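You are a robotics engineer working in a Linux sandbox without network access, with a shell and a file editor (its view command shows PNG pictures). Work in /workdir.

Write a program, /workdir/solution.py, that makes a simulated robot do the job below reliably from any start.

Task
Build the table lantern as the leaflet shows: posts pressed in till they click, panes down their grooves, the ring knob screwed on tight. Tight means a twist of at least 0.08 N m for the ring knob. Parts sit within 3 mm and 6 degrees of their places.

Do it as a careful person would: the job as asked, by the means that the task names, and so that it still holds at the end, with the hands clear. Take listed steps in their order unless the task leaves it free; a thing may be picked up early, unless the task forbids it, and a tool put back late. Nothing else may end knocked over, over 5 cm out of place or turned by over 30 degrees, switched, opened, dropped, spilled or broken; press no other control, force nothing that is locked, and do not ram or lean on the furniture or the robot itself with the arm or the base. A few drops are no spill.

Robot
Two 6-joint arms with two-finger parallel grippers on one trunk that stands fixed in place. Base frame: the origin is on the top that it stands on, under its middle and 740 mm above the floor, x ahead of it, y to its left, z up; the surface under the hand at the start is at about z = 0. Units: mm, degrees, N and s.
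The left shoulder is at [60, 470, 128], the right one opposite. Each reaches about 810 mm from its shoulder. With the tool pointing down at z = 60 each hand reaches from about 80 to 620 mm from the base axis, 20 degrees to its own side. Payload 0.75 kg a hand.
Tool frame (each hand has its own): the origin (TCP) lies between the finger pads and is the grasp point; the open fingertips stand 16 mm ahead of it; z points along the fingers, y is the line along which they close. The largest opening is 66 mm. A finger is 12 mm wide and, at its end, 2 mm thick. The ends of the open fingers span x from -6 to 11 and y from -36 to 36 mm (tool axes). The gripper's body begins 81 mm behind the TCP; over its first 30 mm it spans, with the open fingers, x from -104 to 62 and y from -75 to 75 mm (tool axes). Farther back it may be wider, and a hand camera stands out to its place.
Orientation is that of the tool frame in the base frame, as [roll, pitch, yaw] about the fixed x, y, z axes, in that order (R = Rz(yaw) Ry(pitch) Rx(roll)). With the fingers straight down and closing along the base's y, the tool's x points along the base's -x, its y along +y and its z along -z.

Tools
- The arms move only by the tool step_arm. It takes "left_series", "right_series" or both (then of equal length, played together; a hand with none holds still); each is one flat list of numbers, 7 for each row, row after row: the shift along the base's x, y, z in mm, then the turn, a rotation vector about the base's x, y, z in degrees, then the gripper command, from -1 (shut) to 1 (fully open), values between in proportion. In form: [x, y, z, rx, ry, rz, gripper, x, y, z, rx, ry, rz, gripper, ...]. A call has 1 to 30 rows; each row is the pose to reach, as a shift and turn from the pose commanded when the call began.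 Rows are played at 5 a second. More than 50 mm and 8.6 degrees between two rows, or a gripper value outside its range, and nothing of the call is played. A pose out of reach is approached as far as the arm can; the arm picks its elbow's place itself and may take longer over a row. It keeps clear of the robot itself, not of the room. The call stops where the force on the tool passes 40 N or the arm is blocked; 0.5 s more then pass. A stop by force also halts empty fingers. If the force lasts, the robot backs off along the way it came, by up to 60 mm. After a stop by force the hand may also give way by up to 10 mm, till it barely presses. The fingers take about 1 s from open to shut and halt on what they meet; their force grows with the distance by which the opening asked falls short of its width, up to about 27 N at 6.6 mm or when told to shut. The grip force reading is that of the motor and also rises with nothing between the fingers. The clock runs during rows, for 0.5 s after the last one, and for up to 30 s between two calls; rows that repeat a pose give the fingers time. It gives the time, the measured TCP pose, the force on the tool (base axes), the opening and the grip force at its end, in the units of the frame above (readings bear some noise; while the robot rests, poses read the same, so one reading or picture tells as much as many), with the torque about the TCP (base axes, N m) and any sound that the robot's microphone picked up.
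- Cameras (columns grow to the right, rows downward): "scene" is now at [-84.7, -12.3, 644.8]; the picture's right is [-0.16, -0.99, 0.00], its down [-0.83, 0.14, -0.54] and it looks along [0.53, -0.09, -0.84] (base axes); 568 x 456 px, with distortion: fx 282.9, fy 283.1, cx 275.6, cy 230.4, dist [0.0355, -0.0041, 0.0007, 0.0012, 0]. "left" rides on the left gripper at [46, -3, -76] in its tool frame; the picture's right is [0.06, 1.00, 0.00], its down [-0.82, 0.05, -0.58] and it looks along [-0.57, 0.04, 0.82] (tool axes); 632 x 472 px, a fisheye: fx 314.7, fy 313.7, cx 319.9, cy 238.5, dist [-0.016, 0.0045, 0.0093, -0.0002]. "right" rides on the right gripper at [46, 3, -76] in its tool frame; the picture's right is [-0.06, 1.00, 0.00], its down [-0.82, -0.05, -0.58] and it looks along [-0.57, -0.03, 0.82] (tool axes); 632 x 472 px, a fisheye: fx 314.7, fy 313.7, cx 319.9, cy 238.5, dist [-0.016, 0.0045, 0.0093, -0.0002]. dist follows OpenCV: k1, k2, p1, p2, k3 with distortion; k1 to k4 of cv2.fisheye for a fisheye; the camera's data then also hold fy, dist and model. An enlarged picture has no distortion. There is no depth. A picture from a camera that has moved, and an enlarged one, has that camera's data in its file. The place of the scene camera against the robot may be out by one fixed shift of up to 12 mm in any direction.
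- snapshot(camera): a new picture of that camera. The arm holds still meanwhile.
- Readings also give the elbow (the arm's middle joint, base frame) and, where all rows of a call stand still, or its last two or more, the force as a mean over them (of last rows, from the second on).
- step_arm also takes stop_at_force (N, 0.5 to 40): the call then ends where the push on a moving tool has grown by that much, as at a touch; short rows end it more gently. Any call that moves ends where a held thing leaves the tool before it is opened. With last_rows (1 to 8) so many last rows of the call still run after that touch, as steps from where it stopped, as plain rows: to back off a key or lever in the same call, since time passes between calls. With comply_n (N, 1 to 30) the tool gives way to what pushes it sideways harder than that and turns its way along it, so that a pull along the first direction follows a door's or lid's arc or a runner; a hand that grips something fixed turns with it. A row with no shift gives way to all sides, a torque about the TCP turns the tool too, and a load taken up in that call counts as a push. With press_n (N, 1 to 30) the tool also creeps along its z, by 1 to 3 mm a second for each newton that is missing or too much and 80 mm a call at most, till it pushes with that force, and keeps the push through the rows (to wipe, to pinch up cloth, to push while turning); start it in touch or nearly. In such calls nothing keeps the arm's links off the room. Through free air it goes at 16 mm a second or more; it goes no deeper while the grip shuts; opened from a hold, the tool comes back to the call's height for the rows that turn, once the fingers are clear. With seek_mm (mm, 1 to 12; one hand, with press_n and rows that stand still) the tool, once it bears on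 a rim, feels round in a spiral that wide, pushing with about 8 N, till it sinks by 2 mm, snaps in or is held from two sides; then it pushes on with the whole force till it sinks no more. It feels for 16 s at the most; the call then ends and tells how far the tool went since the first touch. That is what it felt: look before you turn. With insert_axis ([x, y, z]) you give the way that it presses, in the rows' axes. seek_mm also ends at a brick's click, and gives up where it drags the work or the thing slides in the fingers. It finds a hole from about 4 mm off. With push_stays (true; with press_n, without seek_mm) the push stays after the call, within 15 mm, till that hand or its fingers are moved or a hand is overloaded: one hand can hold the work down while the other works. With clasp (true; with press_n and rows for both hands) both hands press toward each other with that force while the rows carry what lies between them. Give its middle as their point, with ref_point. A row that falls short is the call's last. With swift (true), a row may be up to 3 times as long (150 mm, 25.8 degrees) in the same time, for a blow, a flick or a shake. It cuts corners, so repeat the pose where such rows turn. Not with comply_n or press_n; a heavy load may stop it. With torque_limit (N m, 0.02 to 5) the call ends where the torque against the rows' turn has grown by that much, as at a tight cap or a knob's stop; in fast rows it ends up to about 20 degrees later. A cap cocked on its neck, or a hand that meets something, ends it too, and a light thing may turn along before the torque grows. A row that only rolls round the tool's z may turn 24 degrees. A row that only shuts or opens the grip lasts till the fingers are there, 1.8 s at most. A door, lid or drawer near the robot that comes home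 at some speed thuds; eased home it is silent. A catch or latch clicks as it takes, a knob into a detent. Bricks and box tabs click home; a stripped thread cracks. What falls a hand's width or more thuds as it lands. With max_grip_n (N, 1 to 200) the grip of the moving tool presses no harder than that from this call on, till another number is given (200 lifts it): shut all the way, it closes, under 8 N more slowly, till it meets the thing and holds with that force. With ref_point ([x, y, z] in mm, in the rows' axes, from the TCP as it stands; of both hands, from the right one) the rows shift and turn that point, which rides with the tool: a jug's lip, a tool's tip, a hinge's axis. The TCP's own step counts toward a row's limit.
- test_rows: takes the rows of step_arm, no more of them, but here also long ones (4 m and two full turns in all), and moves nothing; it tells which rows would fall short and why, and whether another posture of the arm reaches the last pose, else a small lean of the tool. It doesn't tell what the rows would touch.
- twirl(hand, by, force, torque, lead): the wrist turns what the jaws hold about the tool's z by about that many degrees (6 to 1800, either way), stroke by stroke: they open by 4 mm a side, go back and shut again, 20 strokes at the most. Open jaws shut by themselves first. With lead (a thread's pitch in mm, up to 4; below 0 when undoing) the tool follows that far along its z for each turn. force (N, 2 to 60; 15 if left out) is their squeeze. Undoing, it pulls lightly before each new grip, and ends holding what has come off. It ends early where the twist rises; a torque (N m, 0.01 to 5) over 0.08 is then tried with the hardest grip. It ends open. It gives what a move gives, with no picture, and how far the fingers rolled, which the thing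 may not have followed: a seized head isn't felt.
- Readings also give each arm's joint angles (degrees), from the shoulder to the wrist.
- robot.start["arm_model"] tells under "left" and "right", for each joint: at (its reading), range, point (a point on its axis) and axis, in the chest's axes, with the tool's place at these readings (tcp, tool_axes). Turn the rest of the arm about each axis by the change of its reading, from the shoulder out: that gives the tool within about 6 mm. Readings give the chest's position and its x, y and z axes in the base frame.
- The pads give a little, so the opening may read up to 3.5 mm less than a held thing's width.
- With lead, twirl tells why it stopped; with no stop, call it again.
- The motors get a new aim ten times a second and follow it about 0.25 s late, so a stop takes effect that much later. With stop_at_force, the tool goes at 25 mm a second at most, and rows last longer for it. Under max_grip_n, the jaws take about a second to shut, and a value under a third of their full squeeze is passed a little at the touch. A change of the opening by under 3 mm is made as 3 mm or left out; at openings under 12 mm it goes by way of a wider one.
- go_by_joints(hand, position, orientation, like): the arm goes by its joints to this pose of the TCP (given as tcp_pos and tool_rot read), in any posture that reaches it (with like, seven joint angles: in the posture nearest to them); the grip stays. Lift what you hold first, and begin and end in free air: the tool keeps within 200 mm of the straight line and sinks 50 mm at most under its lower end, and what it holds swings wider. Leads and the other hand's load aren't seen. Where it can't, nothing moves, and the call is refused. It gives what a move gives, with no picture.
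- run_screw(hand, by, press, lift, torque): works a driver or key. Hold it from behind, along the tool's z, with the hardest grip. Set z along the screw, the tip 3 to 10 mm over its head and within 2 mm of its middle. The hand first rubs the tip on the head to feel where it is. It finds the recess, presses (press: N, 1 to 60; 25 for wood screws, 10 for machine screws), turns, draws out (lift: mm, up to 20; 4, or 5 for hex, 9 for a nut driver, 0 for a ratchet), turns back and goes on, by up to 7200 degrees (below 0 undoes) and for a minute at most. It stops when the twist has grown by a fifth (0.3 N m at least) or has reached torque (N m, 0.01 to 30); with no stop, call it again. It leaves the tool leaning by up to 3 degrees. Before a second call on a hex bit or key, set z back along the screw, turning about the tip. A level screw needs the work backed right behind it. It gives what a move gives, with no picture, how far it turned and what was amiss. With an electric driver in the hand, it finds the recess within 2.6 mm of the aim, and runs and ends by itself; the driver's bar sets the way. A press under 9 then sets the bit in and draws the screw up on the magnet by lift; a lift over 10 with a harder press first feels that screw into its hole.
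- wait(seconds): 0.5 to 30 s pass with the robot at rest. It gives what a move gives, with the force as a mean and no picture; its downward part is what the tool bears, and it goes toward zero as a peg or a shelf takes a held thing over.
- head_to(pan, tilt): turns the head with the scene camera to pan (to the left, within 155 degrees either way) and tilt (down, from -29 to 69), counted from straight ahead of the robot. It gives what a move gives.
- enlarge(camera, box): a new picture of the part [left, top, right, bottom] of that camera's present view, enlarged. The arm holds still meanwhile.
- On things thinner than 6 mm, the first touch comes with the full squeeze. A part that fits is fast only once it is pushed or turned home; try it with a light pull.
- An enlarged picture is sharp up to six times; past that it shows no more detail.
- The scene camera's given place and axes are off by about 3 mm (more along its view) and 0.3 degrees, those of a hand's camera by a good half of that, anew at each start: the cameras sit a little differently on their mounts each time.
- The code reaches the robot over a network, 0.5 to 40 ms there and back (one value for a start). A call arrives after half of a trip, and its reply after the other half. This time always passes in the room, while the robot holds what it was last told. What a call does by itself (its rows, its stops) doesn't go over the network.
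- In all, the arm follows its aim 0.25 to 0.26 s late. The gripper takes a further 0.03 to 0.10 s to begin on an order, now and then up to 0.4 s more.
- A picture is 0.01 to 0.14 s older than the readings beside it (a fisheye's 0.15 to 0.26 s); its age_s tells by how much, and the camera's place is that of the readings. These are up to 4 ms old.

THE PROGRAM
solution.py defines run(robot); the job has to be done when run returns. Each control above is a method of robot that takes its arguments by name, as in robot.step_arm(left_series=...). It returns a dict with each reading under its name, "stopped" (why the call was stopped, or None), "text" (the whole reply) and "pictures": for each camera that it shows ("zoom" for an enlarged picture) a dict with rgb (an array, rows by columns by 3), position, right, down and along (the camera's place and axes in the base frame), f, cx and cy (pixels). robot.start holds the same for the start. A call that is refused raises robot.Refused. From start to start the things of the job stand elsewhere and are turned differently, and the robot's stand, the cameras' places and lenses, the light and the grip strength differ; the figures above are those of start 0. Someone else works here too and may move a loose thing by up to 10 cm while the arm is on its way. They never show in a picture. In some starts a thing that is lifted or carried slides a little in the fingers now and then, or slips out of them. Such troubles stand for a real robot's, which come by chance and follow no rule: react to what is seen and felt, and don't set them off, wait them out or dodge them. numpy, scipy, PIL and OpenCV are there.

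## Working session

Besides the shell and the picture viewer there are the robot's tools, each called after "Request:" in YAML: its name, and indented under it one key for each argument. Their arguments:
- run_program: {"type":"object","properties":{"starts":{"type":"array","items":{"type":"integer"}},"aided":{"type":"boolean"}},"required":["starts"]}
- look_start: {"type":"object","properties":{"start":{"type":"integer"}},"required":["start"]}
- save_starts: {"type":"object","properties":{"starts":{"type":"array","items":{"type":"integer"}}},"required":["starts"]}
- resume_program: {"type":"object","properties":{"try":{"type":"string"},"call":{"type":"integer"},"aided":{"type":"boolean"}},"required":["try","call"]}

Start 0 reads:
clock: 0.0
left_tcp_pos: [311.9, 166.0, 241.5]
left_tool_rot: [179.1, -0.8, 179.7]
left_force: [-0.5, 0.2, -0.6]
left_ft_torque: [-0.01, -0.01, -0.01]
left_finger_gap: 66.1
left_grip_force: 0.1
left_joint angles: [50.3, 7.8, 0.0, 77.5, 0.0, 95.9, 50.0]
left_elbow: [124.2, 393.1, 417.1]
right_tcp_pos: [325.8, -134.4, 217.5]
right_tool_rot: [-179.1, -0.8, -179.5]
right_force: [0.5, -0.2, -0.8]
right_ft_torque: [0.04, -0.05, -0.01]
right_finger_gap: 66.1
right_grip_force: 0.0
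right_joint angles: [51.6, 14.5, 0.0, 72.9, 0.1, 93.8, 51.1]
right_elbow: [142.0, -366.0, 404.2]
chest position: [0.2, -0.1, 128.0]
chest axes: [[1.0, -0.0002, 0.0], [0.0002, 1.0, 0.0], [0.0, 0.0, 1.0]]
head pan, tilt: [-9.3, 57.2]
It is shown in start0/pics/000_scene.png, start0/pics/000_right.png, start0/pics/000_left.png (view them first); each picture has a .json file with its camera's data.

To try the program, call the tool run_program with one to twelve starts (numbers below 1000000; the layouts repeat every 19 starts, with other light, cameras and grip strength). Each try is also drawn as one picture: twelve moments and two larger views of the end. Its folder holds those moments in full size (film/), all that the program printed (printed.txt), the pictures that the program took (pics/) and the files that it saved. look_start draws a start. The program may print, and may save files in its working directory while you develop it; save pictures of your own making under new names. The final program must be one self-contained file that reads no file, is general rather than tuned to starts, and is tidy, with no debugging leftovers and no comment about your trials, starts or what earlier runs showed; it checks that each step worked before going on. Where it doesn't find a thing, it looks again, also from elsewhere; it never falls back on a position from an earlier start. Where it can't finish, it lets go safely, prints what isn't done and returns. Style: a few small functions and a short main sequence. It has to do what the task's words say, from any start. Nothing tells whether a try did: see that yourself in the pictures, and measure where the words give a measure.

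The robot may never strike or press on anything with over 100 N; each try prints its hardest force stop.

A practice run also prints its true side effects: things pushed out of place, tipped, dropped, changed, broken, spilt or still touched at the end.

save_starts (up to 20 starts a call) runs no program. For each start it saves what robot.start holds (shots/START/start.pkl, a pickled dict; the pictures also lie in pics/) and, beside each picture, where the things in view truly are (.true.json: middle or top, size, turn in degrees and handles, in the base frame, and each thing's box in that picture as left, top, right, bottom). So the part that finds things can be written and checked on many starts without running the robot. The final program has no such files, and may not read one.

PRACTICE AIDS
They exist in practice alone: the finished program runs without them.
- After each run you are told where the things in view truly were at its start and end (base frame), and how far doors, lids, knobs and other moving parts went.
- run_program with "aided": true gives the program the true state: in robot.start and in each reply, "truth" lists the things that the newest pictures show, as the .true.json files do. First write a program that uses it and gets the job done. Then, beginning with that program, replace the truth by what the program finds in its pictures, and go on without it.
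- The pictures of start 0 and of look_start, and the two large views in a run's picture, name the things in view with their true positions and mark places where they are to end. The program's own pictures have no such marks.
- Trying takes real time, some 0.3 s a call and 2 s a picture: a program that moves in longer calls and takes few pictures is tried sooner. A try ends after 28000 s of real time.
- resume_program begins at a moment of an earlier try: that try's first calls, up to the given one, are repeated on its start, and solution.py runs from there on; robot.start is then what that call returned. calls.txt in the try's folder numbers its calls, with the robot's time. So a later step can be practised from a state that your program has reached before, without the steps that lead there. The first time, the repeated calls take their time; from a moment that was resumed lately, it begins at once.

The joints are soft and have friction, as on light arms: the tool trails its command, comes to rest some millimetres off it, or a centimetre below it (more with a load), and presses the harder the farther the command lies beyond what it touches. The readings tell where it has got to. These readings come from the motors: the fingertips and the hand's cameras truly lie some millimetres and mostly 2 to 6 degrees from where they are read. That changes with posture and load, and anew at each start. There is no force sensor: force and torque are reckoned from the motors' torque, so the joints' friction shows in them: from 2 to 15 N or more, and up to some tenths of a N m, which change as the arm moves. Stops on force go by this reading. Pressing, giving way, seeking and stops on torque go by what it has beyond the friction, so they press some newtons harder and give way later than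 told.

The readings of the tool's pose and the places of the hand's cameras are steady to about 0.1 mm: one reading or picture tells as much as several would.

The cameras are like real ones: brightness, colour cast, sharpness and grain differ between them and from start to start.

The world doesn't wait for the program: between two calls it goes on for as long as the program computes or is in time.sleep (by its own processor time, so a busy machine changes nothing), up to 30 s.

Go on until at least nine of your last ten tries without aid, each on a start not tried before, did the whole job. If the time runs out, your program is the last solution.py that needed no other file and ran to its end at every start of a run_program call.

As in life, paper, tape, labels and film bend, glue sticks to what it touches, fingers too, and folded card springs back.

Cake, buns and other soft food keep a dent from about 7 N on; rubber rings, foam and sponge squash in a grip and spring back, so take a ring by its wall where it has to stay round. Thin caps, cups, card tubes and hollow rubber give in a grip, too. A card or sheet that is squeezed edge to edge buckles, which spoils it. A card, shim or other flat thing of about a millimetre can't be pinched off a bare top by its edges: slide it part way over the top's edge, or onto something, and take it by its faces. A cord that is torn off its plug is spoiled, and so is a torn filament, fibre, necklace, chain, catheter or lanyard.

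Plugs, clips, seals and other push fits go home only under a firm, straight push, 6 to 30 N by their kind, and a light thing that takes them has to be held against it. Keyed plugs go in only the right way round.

```bash
cd /workdir; ls -laR . | head -50; cat start0/pics/*.json; nproc; free -g; python3 -c "import sys, cv2, numpy, scipy; print(sys.version, cv2.__version__, numpy.__version__, scipy.__version__)"
```

```text
.:
total 16
drwxr-xr-x  4 agent agent 4096 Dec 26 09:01 .
drwxr-xr-x 22 root  root  4096 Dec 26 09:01 ..
drwxr-xr-x  2 agent agent 4096 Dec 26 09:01 pics
drwxr-xr-x  3 agent agent 4096 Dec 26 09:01 start0

./pics:
total 8
drwxr-xr-x 2 agent agent 4096 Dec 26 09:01 .
drwxr-xr-x 4 agent agent 4096 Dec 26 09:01 ..

./start0:
total 12
drwxr-xr-x 3 agent agent 4096 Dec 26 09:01 .
drwxr-xr-x 4 agent agent 4096 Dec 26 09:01 ..
drwxr-xr-x 2 agent agent 4096 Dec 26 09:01 pics

./start0/pics:
total 1208
drwxr-xr-x 2 agent agent   4096 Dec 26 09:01 .
drwxr-xr-x 3 agent agent   4096 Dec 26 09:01 ..
-rw-r--r-- 1 agent agent    270 Jan  1  1970 000_left.json
-rw-r--r-- 1 agent agent 383288 Jan  1  1970 000_left.png
-rw-r--r-- 1 agent agent    274 Jan  1  1970 000_right.json
-rw-r--r-- 1 agent agent 448628 Jan  1  1970 000_right.png
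-rw-r--r-- 1 agent agent    274 Jan  1  1970 000_scene.json
-rw-r--r-- 1 agent agent 377760 Jan  1  1970 000_scene.png
{"position": [266.0, 163.0, 318.6], "right": [-0.0551, 0.9983, 0.0181], "down": [0.8248, 0.0354, 0.5643], "along": [0.5627, 0.046, -0.8254], "f": 314.7, "cx": 319.9, "cy": 238.5, "fy": 313.7, "dist": [-0.016, 0.0045, 0.0093, -0.0002], "model": "fisheye", "age_s": 0.199}{"position": [280.4, -130.0, 293.6], "right": [0.0509, 0.9985, -0.0158], "down": [0.8248, -0.0332, 0.5645], "along": [0.5631, -0.0418, -0.8253], "f": 314.7, "cx": 319.9, "cy": 238.5, "fy": 313.7, "dist": [-0.016, 0.0045, 0.0093, -0.0002], "model": "fisheye", "age_s": 0.219}{"position": [-84.7, -12.3, 644.8], "right": [-0.1612, -0.9869, 0.0], "down": [-0.8295, 0.1355, -0.5419], "along": [0.5348, -0.0874, -0.8405], "f": 282.9, "cx": 275.6, "cy": 230.4, "fy": 283.1, "dist": [0.0355, -0.0041, 0.0007, 0.0012, 0], "model": "radial", "age_s": 0.052}2
               total        used        free      shared  buff/cache   available
Mem:               3           0           3           0           0           3
Swap:              0           0           0
3.13.15 (main, Aug  5 2026, 12:25:43) [GCC 15.3.0] 4.12.0 2.3.5 1.16.1
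```

View /workdir/start0/pics/000_scene.png

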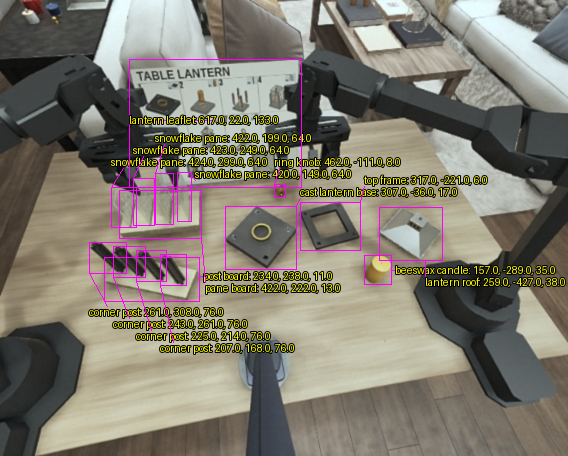

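View /workdir/start0/pics/000_right.png

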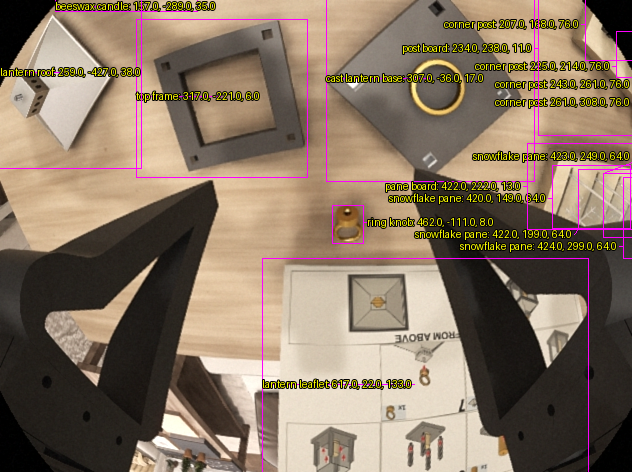

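View /workdir/start0/pics/000_left.png

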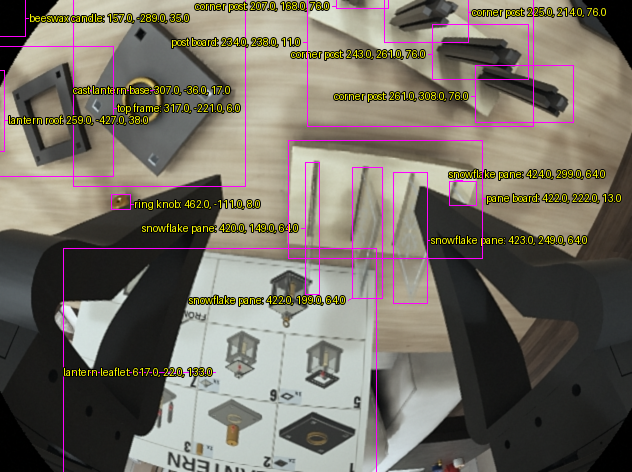

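Request:
save_starts:
  starts: [0,1,2,3,4,5,6,7,8,9,10,11,12,13,14,15,16,17,18]

```text
shots/0: start.pkl, pics/000_scene.true.json, pics/000_right.true.json, pics/000_left.true.json
shots/1: start.pkl, pics/000_scene.true.json, pics/000_right.true.json, pics/000_left.true.json
shots/2: start.pkl, pics/000_scene.true.json, pics/000_right.true.json, pics/000_left.true.json
shots/3: start.pkl, pics/000_scene.true.json, pics/000_right.true.json, pics/000_left.true.json
shots/4: start.pkl, pics/000_scene.true.json, pics/000_right.true.json, pics/000_left.true.json
shots/5: start.pkl, pics/000_scene.true.json, pics/000_right.true.json, pics/000_left.true.json
shots/6: start.pkl, pics/000_scene.true.json, pics/000_right.true.json, pics/000_left.true.json
shots/7: start.pkl, pics/000_scene.true.json, pics/000_right.true.json, pics/000_left.true.json
shots/8: start.pkl, pics/000_scene.true.json, pics/000_right.true.json, pics/000_left.true.json
shots/9: start.pkl, pics/000_scene.true.json, pics/000_right.true.json, pics/000_left.true.json
shots/10: start.pkl, pics/000_scene.true.json, pics/000_right.true.json, pics/000_left.true.json
shots/11: start.pkl, pics/000_scene.true.json, pics/000_right.true.json, pics/000_left.true.json
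shots/12: start.pkl, pics/000_scene.true.json, pics/000_right.true.json, pics/000_left.true.json
shots/13: start.pkl, pics/000_scene.true.json, pics/000_right.true.json, pics/000_left.true.json
shots/14: start.pkl, pics/000_scene.true.json, pics/000_right.true.json, pics/000_left.true.json
shots/15: start.pkl, pics/000_scene.true.json, pics/000_right.true.json, pics/000_left.true.json
shots/16: start.pkl, pics/000_scene.true.json, pics/000_right.true.json, pics/000_left.true.json
shots/17: start.pkl, pics/000_scene.true.json, pics/000_right.true.json, pics/000_left.true.json
shots/18: start.pkl, pics/000_scene.true.json, pics/000_right.true.json, pics/000_left.true.json
```

```bash
cd /workdir; ls -R shots | head -30; cat shots/0/pics/*scene.true.json; python3 -c "
import pickle
s=pickle.load(open('shots/0/start.pkl','rb'))
for k,v in s.items():
    if k!='pictures': print(k, repr(v))
for k,v in s['pictures'].items():
    print(k,{a:(b if a!='rgb' else b.shape) for a,b in v.items()})
"
```

```text
shots:
0
1
10
11
12
13
14
15
16
17
18
2
3
4
5
6
7
8
9

shots/0:
pics
start.pkl

shots/0/pics:
000_left.json
000_left.png
000_left.true.json
000_right.json
{"time_s": 0.0, "things": [{"name": "cast lantern base", "centre": [307.0, -36.0, 17.0], "size": [132.0, 132.0, 34.0], "yaw": -45.0, "tilt": 0, "foot_top_z": [0.0, 34.0], "box": [225, 206, 296, 269]}, {"name": "snowflake pane", "centre": [424.0, 299.0, 64.0], "size": [91.0, 3.0, 114.0], "yaw": -2.0, "tilt": 2, "foot_top_z": [7.0, 121.0], "box": [111, 187, 136, 227]}, {"name": "snowflake pane", "centre": [423.0, 249.0, 64.0], "size": [91.0, 3.0, 114.0], "yaw": -2.0, "tilt": 2, "foot_top_z": [7.0, 121.0], "box": [133, 178, 154, 225]}, {"name": "snowflake pane", "centre": [422.0, 199.0, 64.0], "size": [91.0, 3.0, 114.0], "yaw":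 -2.0, "tilt": 2, "foot_top_z": [7.0, 121.0], "box": [155, 173, 173, 224]}, {"name": "snowflake pane", "centre": [420.0, 149.0, 64.0], "size": [91.0, 3.0, 114.0], "yaw": -2.0, "tilt": 2, "foot_top_z": [7.0, 121.0], "box": [177, 172, 191, 221]}, {"name": "beeswax candle", "centre": [157.0, -289.0, 35.0], "size": [40.0, 40.0, 70.0], "yaw": -110.0, "tilt": 0, "foot_top_z": [0.0, 70.0], "box": [364, 255, 391, 284]}, {"name": "top frame", "centre": [317.0, -221.0, 6.0], "size": [122.0, 122.0, 12.0], "yaw": -82.0, "tilt": 0, "foot_top_z": [0.0, 12.0], "box": [300, 202, 360, 250]}, {"name": "lantern roof", "centre": [259.0, -427.0, 38.0], "size": [116.0, 116.0, 75.0], "yaw": 37.0, "tilt": 0, "foot_top_z": [0.0, 75.0], "box": [379, 207, 442, 260]}, {"name": "corner post", "centre": [261.0, 308.0, 76.0], "size": [16.0, 16.0, 138.0], "yaw": -111.0, "tilt": 0, "foot_top_z": [7.0, 145.0], "box": [89, 242, 126, 273]}, {"name": "corner post", "centre": [243.0, 261.0, 76.0], "size": [16.0, 16.0, 138.0], "yaw": -111.0, "tilt": 0, "foot_top_z": [7.0, 145.0], "box": [113, 246, 145, 277]}, {"name": "corner post", "centre": [225.0, 214.0, 76.0], "size": [16.0, 16.0, 138.0], "yaw": -111.0, "tilt": 0, "foot_top_z": [7.0, 145.0], "box": [136, 250, 166, 281]}, {"name": "corner post", "centre": [207.0, 168.0, 76.0], "size": [16.0, 16.0, 138.0], "yaw": -111.0, "tilt": 0, "foot_top_z": [7.0, 145.0], "box": [160, 254, 186, 285]}, {"name": "ring knob", "centre": [462.0, -111.0, 8.0], "size": [36.0, 23.0, 46.0], "yaw": 93.0, "tilt": 105, "foot_top_z": [-9.0, 25.0], "box": [274, 184, 285, 197]}, {"name": "post board", "centre": [234.0, 238.0, 11.0], "size": [200.0, 70.0, 21.0], "yaw": -111.0, "tilt": 0, "foot_top_z": [0.0, 21.0], "box": [104, 257, 199, 301]}, {"name": "pane board", "centre": [422.0, 222.0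, 13.0], "size": [200.0, 120.0, 25.0], "yaw": -92.0, "tilt": 0, "foot_top_z": [0.0, 25.0], "box": [119, 190, 201, 238]}, {"name": "lantern leaflet", "centre": [617.0, 22.0, 133.0], "size": [420.0, 193.0, 265.0], "yaw": -92.0, "tilt": 0, "foot_top_z": [0.0, 265.0], "box": [129, 59, 301, 187]}]}stopped None
text 'clock: 0.0\nleft_tcp_pos: [311.9, 166.0, 241.5]\nleft_tool_rot: [179.1, -0.8, 179.7]\nleft_force: [-0.5, 0.2, -0.6]\nleft_ft_torque: [-0.01, -0.01, -0.01]\nleft_finger_gap: 66.1\nleft_grip_force: 0.1\nleft_joint angles: [50.3, 7.8, 0.0, 77.5, 0.0, 95.9, 50.0]\nleft_elbow: [124.2, 393.1, 417.1]\nright_tcp_pos: [325.8, -134.4, 217.5]\nright_tool_rot: [-179.1, -0.8, -179.5]\nright_force: [0.5, -0.2, -0.8]\nright_ft_torque: [0.04, -0.05, -0.01]\nright_finger_gap: 66.1\nright_grip_force: 0.0\nright_joint angles: [51.6, 14.5, 0.0, 72.9, 0.1, 93.8, 51.1]\nright_elbow: [142.0, -366.0, 404.2]\nchest position: [0.2, -0.1, 128.0]\nchest axes: [[1.0, -0.0002, 0.0], [0.0002, 1.0, 0.0], [0.0, 0.0, 1.0]]\nhead pan, tilt: [-9.3, 57.2]'
clock 0.0
left_tcp_pos [311.9, 166.0, 241.5]
left_tool_rot [179.1, -0.8, 179.7]
left_force [-0.5, 0.2, -0.6]
left_ft_torque [-0.01, -0.01, -0.01]
left_finger_gap 66.1
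left_grip_force 0.1
left_joint angles [50.3, 7.8, 0.0, 77.5, 0.0, 95.9, 50.0]
left_elbow [124.2, 393.1, 417.1]
right_tcp_pos [325.8, -134.4, 217.5]
right_tool_rot [-179.1, -0.8, -179.5]
right_force [0.5, -0.2, -0.8]
right_ft_torque [0.04, -0.05, -0.01]
right_finger_gap 66.1
right_grip_force 0.0
right_joint angles [51.6, 14.5, 0.0, 72.9, 0.1, 93.8, 51.1]
right_elbow [142.0, -366.0, 404.2]
chest position [0.2, -0.1, 128.0]
chest axes [[1.0, -0.0002, 0.0], [0.0002, 1.0, 0.0], [0.0, 0.0, 1.0]]
head pan, tilt [-9.3, 57.2]
arm_model {'left': {'at': [50.32, 7.85, 0.0, 77.52, 0.03, 95.88, 50.01], 'range': [[-175.0, 175.0], [-104.0, 70.0], [0.0, 0.0], [2.0, 178.0], [-175.0, 175.0], [-105.0, 126.0], [-175.0, 175.0]], 'point': [[60.0, 470.0, -48.0], [60.0, 470.0, 0.0], [60.0, 470.0, 0.0], [123.8, 393.1, 289.1], [251.1, 239.7, 305.3], [314.8, 163.0, 313.3], [313.3, 164.7, 208.6]], 'axis': [[0.0, 0.0, -1.0], [0.7696, 0.6385, 0.0], [0.0, 0.0, 0.0], [0.7696, 0.6385, 0.0], [-0.6365, 0.7671, -0.0808], [0.7696, 0.6385, -0.0005], [0.0143, -0.0165, 0.9998]], 'slides': [False, False, False, False, False, False, False], 'tcp': [312.0, 166.2, 113.6], 'tool_axes': [[-0.9999, 0.0045, 0.0135], [0.0048, 0.9999, 0.0164], [-0.0135, 0.0164, -0.9998]]}, 'right': {'at': [51.62, 14.48, 0.0, 72.94, 0.07, 93.79, 51.09], 'range': [[-175.0, 175.0], [-104.0, 70.0], [0.0, 0.0], [2.0, 178.0], [-175.0, 175.0], [-105.0, 126.0], [-175.0, 175.0]], 'point': [[60.0, -470.0, -48.0], [60.0, -470.0, 0.0], [60.0, -470.0, 0.0], [142.4, -366.0, 275.6], [266.4, -209.4, 284.6], [328.5, -131.1, 289.1], [327.0, -132.7, 184.4]], 'axis': [[0.0, 0.0, 1.0], [-0.7839, 0.6209, 0.0], [0.0, 0.0, 0.0], [-0.7839, 0.6209, 0.0], [0.6203, 0.7831, 0.045], [-0.7839, 0.6209, 0.0012], [-0.014, -0.0158, -0.9998]], 'slides': [False, False, False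, False, False, False, False], 'tcp': [325.7, -134.2, 89.4], 'tool_axes': [[-0.9999, -0.0084, 0.0134], [-0.0086, 0.9998, -0.0157], [-0.0132, -0.0158, -0.9998]]}}
scene {'position': array([-84.7, -12.3, 644.8]), 'right': array([-0.1612, -0.9869,  0.    ]), 'down': array([-0.8295,  0.1355, -0.5419]), 'along': array([ 0.5348, -0.0874, -0.8405]), 'f': 282.9, 'cx': 275.6, 'cy': 230.4, 'fy': 283.1, 'dist': array([ 0.0355, -0.0041,  0.0007,  0.0012,  0.    ]), 'model': 'radial', 'age_s': 0.052, 'rgb': (456, 568, 3)}
right {'position': array([ 280.4, -130. ,  293.6]), 'right': array([ 0.0509,  0.9985, -0.0158]), 'down': array([ 0.8248, -0.0332,  0.5645]), 'along': array([ 0.5631, -0.0418, -0.8253]), 'f': 314.7, 'cx': 319.9, 'cy': 238.5, 'fy': 313.7, 'dist': array([-0.016 ,  0.0045,  0.0093, -0.0002]), 'model': 'fisheye', 'age_s': 0.219, 'rgb': (472, 632, 3)}
left {'position': array([266. , 163. , 318.6]), 'right': array([-0.0551,  0.9983,  0.0181]), 'down': array([0.8248, 0.0354, 0.5643]), 'along': array([ 0.5627,  0.046 , -0.8254]), 'f': 314.7, 'cx': 319.9, 'cy': 238.5, 'fy': 313.7, 'dist': array([-0.016 ,  0.0045,  0.0093, -0.0002]), 'model': 'fisheye', 'age_s': 0.199, 'rgb': (472, 632, 3)}
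```

```bash
cd /workdir; cat > /tmp/a.py <<'E'
import json,pickle,numpy as np,cv2
ims=[]
for s in range(19):
    th={}
    for c in ['scene','left','right']:
        for t in json.load(open(f'shots/{s}/pics/000_{c}.true.json'))['things']:
            th[(t['name'],tuple(t['centre']))]=t
    print('---',s)
    for k,t in sorted(th.items()):
        print('  ',t['name'],t['centre'],t['size'],t['yaw'],t['tilt'],{a:b for a,b in t.items() if a not in('name','centre','size','yaw','tilt','box','foot_top_z')} or '') if s<4 else None
    if s>=4:
        print('; '.join(f"{t['name'].split()[-1] if 'board' not in t['name'] else t['name']} {t['centre'][0]:.0f},{t['centre'][1]:.0f} y{t['yaw']:.0f} {t['size']}" for k,t in sorted(th.items()) if 'corner' not in t['name'] and 'flake' not in t['name'] and not t['name'].endswith('pane')))
    st=pickle.load(open(f'shots/{s}/start.pkl','rb'))
    ims.append(st['pictures']['scene']['rgb'][:,:,::-1])
    print(st['pictures']['scene']['rgb'].shape, st['head pan, tilt'], st['pictures']['scene']['position'], st['left_tcp_pos'],st['right_tcp_pos'], st['arm_model']['left']['point'][1], st['chest position'])
for j in range(0,19,6):
    g=[cv2.resize(i,(568,456)) for i in ims[j:j+6]]
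    while len(g)<6: g.append(g[0]*0)
    cv2.imwrite(f'/tmp/m{j//6}.png',np.vstack([np.hstack(g[:3]),np.hstack(g[3:])]))
E
python3 /tmp/a.py
```

```text
--- 0
   beeswax candle [157.0, -289.0, 35.0] [40.0, 40.0, 70.0] -110.0 0 
   cast lantern base [307.0, -36.0, 17.0] [132.0, 132.0, 34.0] -45.0 0 
   corner post [207.0, 168.0, 76.0] [16.0, 16.0, 138.0] -111.0 0 
   corner post [225.0, 214.0, 76.0] [16.0, 16.0, 138.0] -111.0 0 
   corner post [243.0, 261.0, 76.0] [16.0, 16.0, 138.0] -111.0 0 
   corner post [261.0, 308.0, 76.0] [16.0, 16.0, 138.0] -111.0 0 
   lantern leaflet [617.0, 22.0, 133.0] [420.0, 193.0, 265.0] -92.0 0 
   lantern roof [259.0, -427.0, 38.0] [116.0, 116.0, 75.0] 37.0 0 
   pane board [422.0, 222.0, 13.0] [200.0, 120.0, 25.0] -92.0 0 
   post board [234.0, 238.0, 11.0] [200.0, 70.0, 21.0] -111.0 0 
   ring knob [462.0, -111.0, 8.0] [36.0, 23.0, 46.0] 93.0 105 
   snowflake pane [420.0, 149.0, 64.0] [91.0, 3.0, 114.0] -2.0 2 
   snowflake pane [422.0, 199.0, 64.0] [91.0, 3.0, 114.0] -2.0 2 
   snowflake pane [423.0, 249.0, 64.0] [91.0, 3.0, 114.0] -2.0 2 
   snowflake pane [424.0, 299.0, 64.0] [91.0, 3.0, 114.0] -2.0 2 
   top frame [317.0, -221.0, 6.0] [122.0, 122.0, 12.0] -82.0 0 
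(456, 568, 3) [-9.3, 57.2] [-84.7 -12.3 644.8] [311.9, 166.0, 241.5] [325.8, -134.4, 217.5] [60.0, 470.0, 0.0] [0.2, -0.1, 128.0]
--- 1
   beeswax candle [422.0, -267.0, 35.0] [40.0, 40.0, 70.0] 101.0 0 
   cast lantern base [218.0, 14.0, 17.0] [132.0, 132.0, 34.0] -43.0 0 
   corner post [107.0, 233.0, 76.0] [16.0, 16.0, 138.0] -113.0 0 
   corner post [127.0, 279.0, 76.0] [16.0, 16.0, 138.0] -113.0 0 
   corner post [146.0, 325.0, 76.0] [16.0, 16.0, 138.0] -113.0 0 
   corner post [165.0, 371.0, 76.0] [16.0, 16.0, 138.0] -113.0 0 
   lantern leaflet [520.0, 34.0, 133.0] [420.0, 193.0, 265.0] -86.0 0 
   lantern roof [253.0, -183.0, 38.0] [116.0, 116.0, 75.0] -93.0 0 
   pane board [310.0, 255.0, 13.0] [200.0, 120.0, 25.0] -97.0 0 
   post board [136.0, 302.0, 11.0] [200.0, 70.0, 21.0] -113.0 0 
   ring knob [107.0, -148.0, 8.0] [36.0, 23.0, 46.0] 148.0 105 
   snowflake pane [301.0, 183.0, 64.0] [91.0, 3.0, 114.0] -7.0 2 
   snowflake pane [307.0, 232.0, 64.0] [91.0, 3.0, 114.0] -7.0 2 
   snowflake pane [314.0, 282.0, 64.0] [91.0, 3.0, 114.0] -7.0 2 
   snowflake pane [320.0, 331.0, 64.0] [91.0, 3.0, 114.0] -7.0 2 
   top frame [245.0, -374.0, 6.0] [122.0, 122.0, 12.0] 4.0 0 
(456, 568, 3) [1.9, 57.1] [-83.6   2.6 644.9] [324.5, 139.9, 217.5] [338.2, -99.8, 215.9] [60.0, 470.0, 0.0] [0.1, 0.0, 128.0]
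--- 2
   beeswax candle [78.0, -316.0, 35.0] [40.0, 40.0, 70.0] -105.0 0 
   cast lantern base [285.0, 95.0, 17.0] [132.0, 132.0, 34.0] -136.0 0 
   corner post [6.0, 116.0, 76.0] [16.0, 16.0, 138.0] -111.0 0 
   corner post [24.0, 163.0, 76.0] [16.0, 16.0, 138.0] -111.0 0 
   corner post [42.0, 209.0, 76.0] [16.0, 16.0, 138.0] -111.0 0 
   corner post [60.0, 256.0, 76.0] [16.0, 16.0, 138.0] -111.0 0 
   lantern leaflet [525.0, 41.0, 133.0] [420.0, 193.0, 265.0] -89.0 0 
   lantern roof [324.0, -94.0, 38.0] [116.0, 116.0, 75.0] 125.0 0 
   pane board [316.0, 342.0, 13.0] [200.0, 120.0, 25.0] -94.0 0 
   post board [33.0, 186.0, 11.0] [200.0, 70.0, 21.0] -111.0 0 
   ring knob [290.0, -221.0, 8.0] [36.0, 23.0, 46.0] -143.0 105 
   snowflake pane [311.0, 269.0, 64.0] [91.0, 3.0, 114.0] -4.0 2 
   snowflake pane [315.0, 319.0, 64.0] [91.0, 3.0, 114.0] -4.0 2 
   snowflake pane [318.0, 369.0, 64.0] [91.0, 3.0, 114.0] -4.0 2 
   snowflake pane [322.0, 419.0, 64.0] [91.0, 3.0, 114.0] -4.0 2 
   top frame [156.0, -90.0, 6.0] [122.0, 122.0, 12.0] 102.0 0 
(456, 568, 3) [3.0, 63.6] [-92.4   3.6 636.7] [273.4, 225.9, 311.3] [286.2, -15.4, 215.6] [60.0, 470.0, 0.0] [0.1, 0.1, 128.1]
--- 3
   beeswax candle [195.0, -303.0, 35.0] [40.0, 40.0, 70.0] 161.0 0 
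   cast lantern base [212.0, 26.0, 17.0] [132.0, 132.0, 34.0] 39.0 0 
   corner post [113.0, 183.0, 76.0] [16.0, 16.0, 138.0] -124.0 0 
   corner post [141.0, 225.0, 76.0] [16.0, 16.0, 138.0] -124.0 0 
   corner post [168.0, 266.0, 76.0] [16.0, 16.0, 138.0] -124.0 0 
   corner post [196.0, 308.0, 76.0] [16.0, 16.0, 138.0] -124.0 0 
   lantern leaflet [581.0, 10.0, 133.0] [420.0, 193.0, 265.0] -89.0 0 
   lantern roof [375.0, -184.0, 38.0] [116.0, 116.0, 75.0] -60.0 0 
   pane board [371.0, 300.0, 13.0] [200.0, 120.0, 25.0] -99.0 0 
   post board [154.0, 246.0, 11.0] [200.0, 70.0, 21.0] -124.0 0 
   ring knob [392.0, -331.0, 8.0] [36.0, 23.0, 46.0] 67.0 105 
   snowflake pane [359.0, 228.0, 64.0] [91.0, 3.0, 114.0] -9.0 2 
   snowflake pane [367.0, 277.0, 64.0] [91.0, 3.0, 114.0] -9.0 2 
   snowflake pane [375.0, 326.0, 64.0] [91.0, 3.0, 114.0] -9.0 2 
   snowflake pane [383.0, 376.0, 64.0] [91.0, 3.0, 114.0] -9.0 2 
   top frame [139.0, -179.0, 6.0] [122.0, 122.0, 12.0] -176.0 0 
(456, 568, 3) [9.2, 54.9] [-81.9  12.5 647.9] [304.4, 180.3, 271.5] [333.0, -112.9, 217.0] [60.0, 470.0, 0.0] [0.2, -0.1, 128.0]
--- 4
candle 98,-161 y-22 [40.0, 40.0, 70.0]; base 157,11 y-2 [132.0, 132.0, 34.0]; leaflet 450,-57 y-91 [420.0, 193.0, 265.0]; roof 228,-175 y-99 [116.0, 116.0, 75.0]; pane board 254,317 y-93 [200.0, 120.0, 25.0]; post board 58,242 y-100 [200.0, 70.0, 21.0]; knob 291,91 y-7 [36.0, 23.0, 46.0]; frame 253,-344 y158 [122.0, 122.0, 12.0]
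(456, 568, 3) [5.4, 61.5] [-89.8   6.7 639.3] [332.2, 254.5, 256.7] [350.2, -36.6, 215.0] [60.0, 470.0, 0.0] [-0.1, -0.0, 127.9]
--- 5
candle 180,-242 y-21 [40.0, 40.0, 70.0]; base 305,98 y95 [132.0, 132.0, 34.0]; leaflet 617,126 y-93 [420.0, 193.0, 265.0]; roof 473,-305 y-178 [116.0, 116.0, 75.0]; pane board 421,291 y-96 [200.0, 120.0, 25.0]; post board 237,303 y-108 [200.0, 70.0, 21.0]; knob 231,-374 y-116 [36.0, 23.0, 46.0]; frame 356,-97 y-144 [122.0, 122.0, 12.0]
(456, 568, 3) [0.7, 59.8] [-87.1   0.9 641.5] [314.2, 162.7, 269.5] [343.4, -74.7, 215.7] [60.0, 470.0, 0.0] [0.1, 0.1, 128.1]
--- 6
candle 432,13 y-107 [40.0, 40.0, 70.0]; base 302,104 y15 [132.0, 132.0, 34.0]; leaflet 612,64 y-90 [420.0, 193.0, 265.0]; roof 427,-212 y-90 [116.0, 116.0, 75.0]; pane board 413,303 y-92 [200.0, 120.0, 25.0]; post board 238,333 y-122 [200.0, 70.0, 21.0]; knob 344,-80 y131 [36.0, 23.0, 46.0]; frame 144,-266 y143 [122.0, 122.0, 12.0]
(456, 568, 3) [4.4, 60.4] [-88.2   5.6 640.6] [313.6, 277.2, 291.0] [344.9, -68.8, 216.0] [60.0, 470.0, 0.0] [0.1, 0.1, 128.0]
--- 7
candle 194,-277 y60 [40.0, 40.0, 70.0]; base 291,15 y-20 [132.0, 132.0, 34.0]; leaflet 572,24 y-91 [420.0, 193.0, 265.0]; roof 451,-326 y-107 [116.0, 116.0, 75.0]; pane board 395,220 y-89 [200.0, 120.0, 25.0]; post board 125,175 y-100 [200.0, 70.0, 21.0]; knob 8,-264 y-42 [36.0, 23.0, 46.0]; frame 238,-168 y-93 [122.0, 122.0, 12.0]
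(456, 568, 3) [-2.2, 58.3] [-85.2  -2.9 643.3] [330.7, 122.2, 216.8] [332.3, -115.5, 216.4] [60.0, 470.0, 0.0] [-0.1, 0.0, 128.1]
--- 8
candle 319,-227 y-103 [40.0, 40.0, 70.0]; base 210,-43 y-71 [132.0, 132.0, 34.0]; leaflet 576,9 y-90 [420.0, 193.0, 265.0]; roof 397,-88 y93 [116.0, 116.0, 75.0]; pane board 365,252 y-83 [200.0, 120.0, 25.0]; post board 106,169 y-125 [200.0, 70.0, 21.0]; knob 251,-175 y-28 [36.0, 23.0, 46.0]; frame 122,-264 y151 [122.0, 122.0, 12.0]
(456, 568, 3) [-7.2, 59.5] [-87.3  -9.3 641.8] [341.2, 87.0, 216.3] [321.5, -145.7, 268.3] [60.0, 470.0, 0.0] [-0.1, -0.2, 128.0]
--- 9
candle 207,-402 y114 [40.0, 40.0, 70.0]; base 357,-45 y167 [132.0, 132.0, 34.0]; leaflet 629,-113 y-90 [420.0, 193.0, 265.0]; roof 446,-255 y-94 [116.0, 116.0, 75.0]; pane board 415,152 y-89 [200.0, 120.0, 25.0]; post board 181,172 y-71 [200.0, 70.0, 21.0]; knob 139,-209 y-95 [36.0, 23.0, 46.0]; frame 293,-206 y-95 [122.0, 122.0, 12.0]
(456, 568, 3) [-8.9, 57.7] [-85.2 -11.7 644.1] [340.2, 93.6, 216.0] [307.7, -173.4, 276.9] [60.0, 470.0, 0.0] [-0.1, 0.2, 128.0]
--- 10
candle 222,-386 y-31 [40.0, 40.0, 70.0]; base 215,-37 y12 [132.0, 132.0, 34.0]; leaflet 521,-30 y-90 [420.0, 193.0, 265.0]; roof 338,-228 y-96 [116.0, 116.0, 75.0]; pane board 295,175 y-99 [200.0, 120.0, 25.0]; post board 126,163 y-77 [200.0, 70.0, 21.0]; knob 348,-470 y-30 [36.0, 23.0, 46.0]; frame 155,-259 y15 [122.0, 122.0, 12.0]
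(456, 568, 3) [-5.6, 66.4] [-96.5  -6.2 633.6] [287.7, 0.0, 215.2] [370.7, -342.0, 286.7] [60.0, 470.0, 0.0] [-0.1, 0.0, 127.9]
--- 11
candle 238,-221 y-131 [40.0, 40.0, 70.0]; base 329,97 y-155 [132.0, 132.0, 34.0]; leaflet 578,75 y-88 [420.0, 193.0, 265.0]; roof 380,-185 y-67 [116.0, 116.0, 75.0]; pane board 364,347 y-97 [200.0, 120.0, 25.0]; post board 97,188 y-60 [200.0, 70.0, 21.0]; knob 359,-372 y157 [36.0, 23.0, 46.0]; frame 207,-82 y-5 [122.0, 122.0, 12.0]
(456, 568, 3) [2.4, 67.7] [-98.3   2.7 632.1] [286.6, 208.9, 304.5] [346.6, -56.6, 216.0] [60.0, 470.0, 0.0] [-0.0, -0.0, 128.2]
--- 12
candle 461,-337 y68 [40.0, 40.0, 70.0]; base 369,-23 y-77 [132.0, 132.0, 34.0]; leaflet 624,-11 y-90 [420.0, 193.0, 265.0]; roof 450,-230 y-90 [116.0, 116.0, 75.0]; pane board 384,217 y-87 [200.0, 120.0, 25.0]; post board 232,220 y-92 [200.0, 70.0, 21.0]; knob 182,-196 y-59 [36.0, 23.0, 46.0]; frame 312,-208 y-94 [122.0, 122.0, 12.0]
(456, 568, 3) [-1.6, 49.4] [-74.7  -2.4 655.8] [314.3, 163.0, 282.3] [264.5, -111.9, 217.9] [60.0, 470.0, 0.0] [-0.1, -0.1, 128.0]
--- 13
candle 309,-414 y48 [40.0, 40.0, 70.0]; base 316,10 y-103 [132.0, 132.0, 34.0]; leaflet 631,-47 y-89 [420.0, 193.0, 265.0]; roof 332,-150 y179 [116.0, 116.0, 75.0]; pane board 397,254 y-96 [200.0, 120.0, 25.0]; post board 142,159 y-100 [200.0, 70.0, 21.0]; knob 446,-304 y160 [36.0, 23.0, 46.0]; frame 104,-191 y-29 [122.0, 122.0, 12.0]
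(456, 568, 3) [-6.1, 59.2] [-86.7  -7.8 642.2] [338.3, 100.3, 253.3] [305.0, -179.3, 289.2] [60.0, 470.0, 0.0] [-0.1, 0.1, 128.0]
--- 14
candle 245,-219 y177 [40.0, 40.0, 70.0]; base 375,17 y2 [132.0, 132.0, 34.0]; leaflet 627,-77 y-90 [420.0, 193.0, 265.0]; roof 369,-397 y21 [116.0, 116.0, 75.0]; pane board 421,260 y-93 [200.0, 120.0, 25.0]; post board 172,109 y-113 [200.0, 70.0, 21.0]; knob 61,-145 y47 [36.0, 23.0, 46.0]; frame 376,-181 y-9 [122.0, 122.0, 12.0]
(456, 568, 3) [-5.2, 60.7] [-88.7  -6.4 640.2] [323.7, 140.8, 217.1] [320.0, -147.6, 217.8] [60.0, 470.0, 0.0] [0.1, 0.1, 128.0]
--- 15
candle 433,-353 y135 [40.0, 40.0, 70.0]; base 361,50 y-21 [132.0, 132.0, 34.0]; leaflet 621,70 y-90 [420.0, 193.0, 265.0]; roof 365,-207 y-71 [116.0, 116.0, 75.0]; pane board 434,320 y-89 [200.0, 120.0, 25.0]; post board 171,278 y-102 [200.0, 70.0, 21.0]; knob 314,-348 y39 [36.0, 23.0, 46.0]; frame 181,-172 y96 [122.0, 122.0, 12.0]
(456, 568, 3) [-1.1, 52.0] [-77.6  -1.5 652.1] [323.7, 140.5, 217.5] [342.0, -79.9, 216.0] [60.0, 470.0, 0.0] [-0.1, -0.1, 128.0]
--- 16
candle 249,-409 y-108 [40.0, 40.0, 70.0]; base 208,49 y-147 [132.0, 132.0, 34.0]; leaflet 556,74 y-91 [420.0, 193.0, 265.0]; roof 313,-218 y148 [116.0, 116.0, 75.0]; pane board 356,299 y-74 [200.0, 120.0, 25.0]; post board 178,288 y-100 [200.0, 70.0, 21.0]; knob 177,-382 y-132 [36.0, 23.0, 46.0]; frame 103,-197 y48 [122.0, 122.0, 12.0]
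(456, 568, 3) [-0.8, 68.3] [-99.   -0.8 631.5] [350.7, 227.8, 218.0] [336.8, -99.6, 216.5] [60.0, 470.0, 0.0] [0.0, -0.0, 127.9]
--- 17
candle 209,-288 y-137 [40.0, 40.0, 70.0]; base 181,35 y-17 [132.0, 132.0, 34.0]; leaflet 574,28 y-89 [420.0, 193.0, 265.0]; roof 356,-363 y165 [116.0, 116.0, 75.0]; pane board 389,157 y-88 [200.0, 120.0, 25.0]; post board 131,241 y-92 [200.0, 70.0, 21.0]; knob 132,-313 y27 [36.0, 23.0, 46.0]; frame 327,-154 y-144 [122.0, 122.0, 12.0]
(456, 568, 3) [-2.1, 63.9] [-92.8  -2.5 636.4] [318.9, 151.6, 217.6] [331.6, -116.6, 217.1] [60.0, 470.0, 0.0] [0.1, 0.1, 128.1]
--- 18
candle 244,-462 y-78 [40.0, 40.0, 70.0]; base 287,-36 y-116 [132.0, 132.0, 34.0]; leaflet 624,6 y-91 [420.0, 193.0, 265.0]; roof 453,-297 y107 [116.0, 116.0, 75.0]; pane board 405,213 y-78 [200.0, 120.0, 25.0]; post board 216,242 y-84 [200.0, 70.0, 21.0]; knob 239,-408 y141 [36.0, 23.0, 46.0]; frame 287,-247 y179 [122.0, 122.0, 12.0]
(456, 568, 3) [-4.6, 56.1] [-82.7  -6.2 646.3] [338.6, 98.3, 237.9] [420.9, -323.2, 217.8] [60.0, 470.0, 0.0] [-0.1, 0.2, 128.0]
```

View /tmp/m0.png

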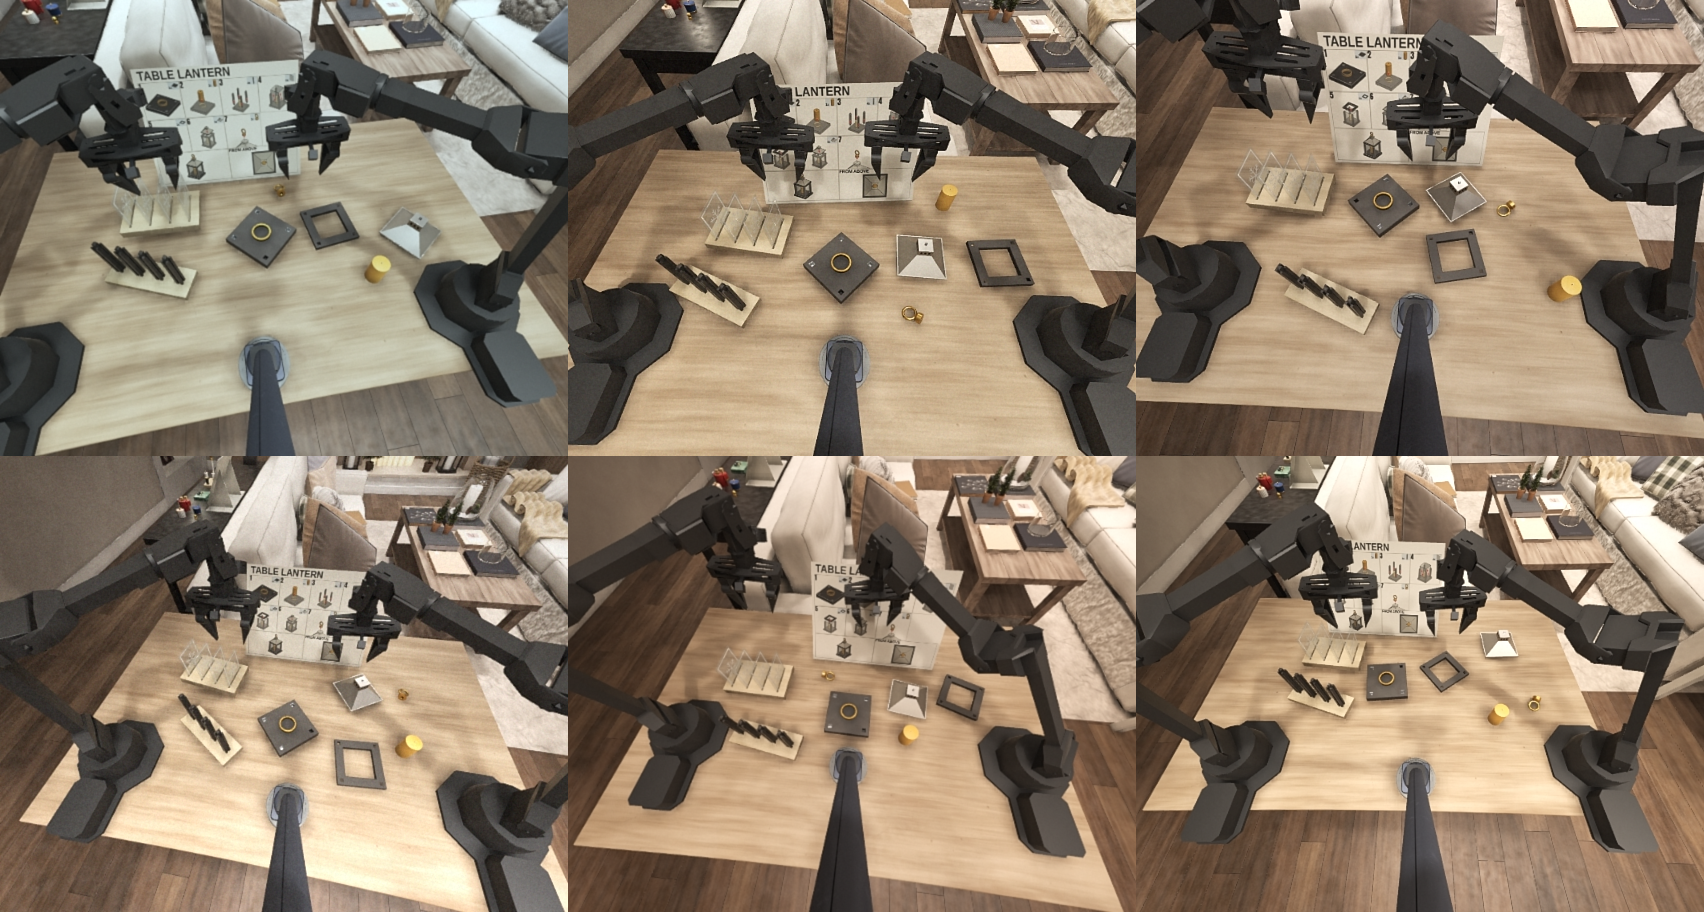

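```bash
cd /workdir; cat > solution.py <<'E'
import numpy as np, pickle
def run(robot):
    rows=[]
    L=[];R=[]
    for i in range(1,7):
        L+= [0,40*i,10*i,0,0,0,1]; R+=[0,-40*i,10*i,0,0,0,1]
    r=robot.step_arm(left_series=L,right_series=R)
    print(r['text']); print(r.keys()); print(r['pictures'].keys())
    print(r['truth'])
    r=robot.snapshot(camera='scene')
    print(r['text'])
    box=[t for t in r['truth'] if t['name']=='lantern leaflet'][0]['box']
    print(box)
    l,t,rr,b=box
    r=robot.enlarge(camera='scene',box=box)
    print(r['text']); print({k:v for k,v in r['pictures']['zoom'].items() if k!='rgb'}, r['pictures']['zoom']['rgb'].shape)
    w=(rr-l)/2;h=(b-t)/2
    for i in range(2):
        for j in range(2):
            robot.enlarge(camera='scene',box=[int(l+i*w),int(t+j*h),int(l+i*w+w),int(t+j*h+h)])
    r=robot.snapshot(camera='scene')
    for th in r['truth']:
        if th['name'] in ('cast lantern base','top frame','lantern roof','ring knob','post board','pane board','beeswax candle'):
            l,t,rr,b=th['box']
            m=25 if 'board' in th['name'] else 8
            robot.enlarge(camera='scene',box=[l-m,t-m,rr+m,b+m])
E
```

```text
(no output)
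```

Request:
run_program:
  starts: [0]
  aided: true

```text
start 0: the program crashed; ended at 2 s after 2 calls; force stops 0; side effects: none; picture: runs/002_start0/film.png
truly, at the start (base frame, mm): cast lantern base middle [307.0, -36.0, 17.0], turned -45.0 degrees; snowflake pane middle [424.0, 299.0, 64.0], turned -2.0 degrees; snowflake pane middle [423.0, 249.0, 64.0], turned -2.0 degrees; snowflake pane middle [422.0, 199.0, 64.0], turned -2.0 degrees; snowflake pane middle [420.0, 149.0, 64.0], turned -2.0 degrees; beeswax candle middle [157.0, -289.0, 35.0], turned -110.0 degrees; top frame middle [317.0, -221.0, 6.0], turned -82.0 degrees; lantern roof middle [259.0, -427.0, 38.0], turned 37.0 degrees; corner post middle [261.0, 308.0, 76.0], turned -111.0 degrees; corner post middle [243.0, 261.0, 76.0], turned -111.0 degrees; corner post middle [225.0, 214.0, 76.0], turned -111.0 degrees; corner post middle [207.0, 168.0, 76.0], turned -111.0 degrees; ring knob middle [462.0, -111.0, 8.0], turned 93.0 degrees; post board middle [234.0, 238.0, 11.0], turned -111.0 degrees; pane board middle [422.0, 222.0, 13.0], turned -92.0 degrees; lantern leaflet middle [617.0, 22.0, 133.0], turned -92.0 degrees
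truly, at the end (base frame, mm): cast lantern base middle [307.0, -36.0, 17.0], turned -45.0 degrees; snowflake pane middle [424.0, 299.0, 64.0], turned -2.0 degrees; snowflake pane middle [423.0, 249.0, 64.0], turned -2.0 degrees; snowflake pane middle [422.0, 199.0, 64.0], turned -2.0 degrees; snowflake pane middle [420.0, 149.0, 64.0], turned -2.0 degrees; beeswax candle middle [157.0, -289.0, 35.0], turned -110.0 degrees; top frame middle [317.0, -221.0, 6.0], turned -82.0 degrees; lantern roof middle [259.0, -427.0, 38.0], turned 37.0 degrees; corner post middle [261.0, 308.0, 76.0], turned -111.0 degrees; corner post middle [243.0, 261.0, 76.0], turned -111.0 degrees; corner post middle [225.0, 214.0, 76.0], turned -111.0 degrees; corner post middle [207.0, 168.0, 76.0], turned -111.0 degrees; ring knob middle [462.0, -111.0, 8.0], turned 93.0 degrees; post board middle [234.0, 238.0, 11.0], turned -111.0 degrees; pane board middle [422.0, 222.0, 13.0], turned -92.0 degrees
[132.0, 132.0, 34.0], 'yaw': -45.0, 'tilt': 0, 'foot_top_z': [0.0, 34.0]}, {'name': 'snowflake pane', 'centre': [424.0, 299.0, 64.0], 'size': [91.0, 3.0, 114.0], 'yaw': -2.0, 'tilt': 2, 'foot_top_z': [7.0, 121.0]}, {'name': 'snowflake pane', 'centre': [423.0, 249.0, 64.0], 'size': [91.0, 3.0, 114.0], 'yaw': -2.0, 'tilt': 2, 'foot_top_z': [7.0, 121.0]}, {'name': 'snowflake pane', 'centre': [422.0, 199.0, 64.0], 'size': [91.0, 3.0, 114.0], 'yaw': -2.0, 'tilt': 2, 'foot_top_z': [7.0, 121.0]}, {'name': 'snowflake pane', 'centre': [420.0, 149.0, 64.0], 'size': [91.0, 3.0, 114.0], 'yaw': -2.0, 'tilt': 2, 'foot_top_z': [7.0, 121.0]}, {'name': 'beeswax candle', 'centre': [157.0, -289.0, 35.0], 'size': [40.0, 40.0, 70.0], 'yaw': -110.0, 'tilt': 0, 'foot_top_z': [0.0, 70.0]}, {'name': 'top frame', 'centre':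 [317.0, -221.0, 6.0], 'size': [122.0, 122.0, 12.0], 'yaw': -82.0, 'tilt': 0, 'foot_top_z': [0.0, 12.0]}, {'name': 'lantern roof', 'centre': [259.0, -427.0, 38.0], 'size': [116.0, 116.0, 75.0], 'yaw': 37.0, 'tilt': 0, 'foot_top_z': [0.0, 75.0]}, {'name': 'corner post', 'centre': [261.0, 308.0, 76.0], 'size': [16.0, 16.0, 138.0], 'yaw': -111.0, 'tilt': 0, 'foot_top_z': [7.0, 145.0]}, {'name': 'corner post', 'centre': [243.0, 261.0, 76.0], 'size': [16.0, 16.0, 138.0], 'yaw': -111.0, 'tilt': 0, 'foot_top_z': [7.0, 145.0]}, {'name': 'corner post', 'centre': [225.0, 214.0, 76.0], 'size': [16.0, 16.0, 138.0], 'yaw': -111.0, 'tilt': 0, 'foot_top_z': [7.0, 145.0]}, {'name': 'corner post', 'centre': [207.0, 168.0, 76.0], 'size': [16.0, 16.0, 138.0], 'yaw': -111.0, 'tilt': 0, 'foot_top_z': [7.0, 145.0]}, {'name': 'ring knob', 'centre': [462.0, -111.0, 8.0], 'size': [36.0, 23.0, 46.0], 'yaw': 93.0, 'tilt': 105, 'foot_top_z': [-9.0, 25.0]}, {'name': 'post board', 'centre': [234.0, 238.0, 11.0], 'size': [200.0, 70.0, 21.0], 'yaw': -111.0, 'tilt': 0, 'foot_top_z': [0.0, 21.0]}, {'name': 'pane board', 'centre': [422.0, 222.0, 13.0], 'size': [200.0, 120.0, 25.0], 'yaw': -92.0, 'tilt': 0, 'foot_top_z': [0.0, 25.0]}]
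taken
Traceback (most recent call last):
  File "solution.py", line 12, in run
    box=[t for t in r['truth'] if t['name']=='lantern leaflet'][0]['box']
        ~~~~~~~~~~~~~~~~~~~~~~~~~~~~~~~~~~~~~~~~~~~~~~~~~~~~~~~^^^
IndexError: list index out of range
```

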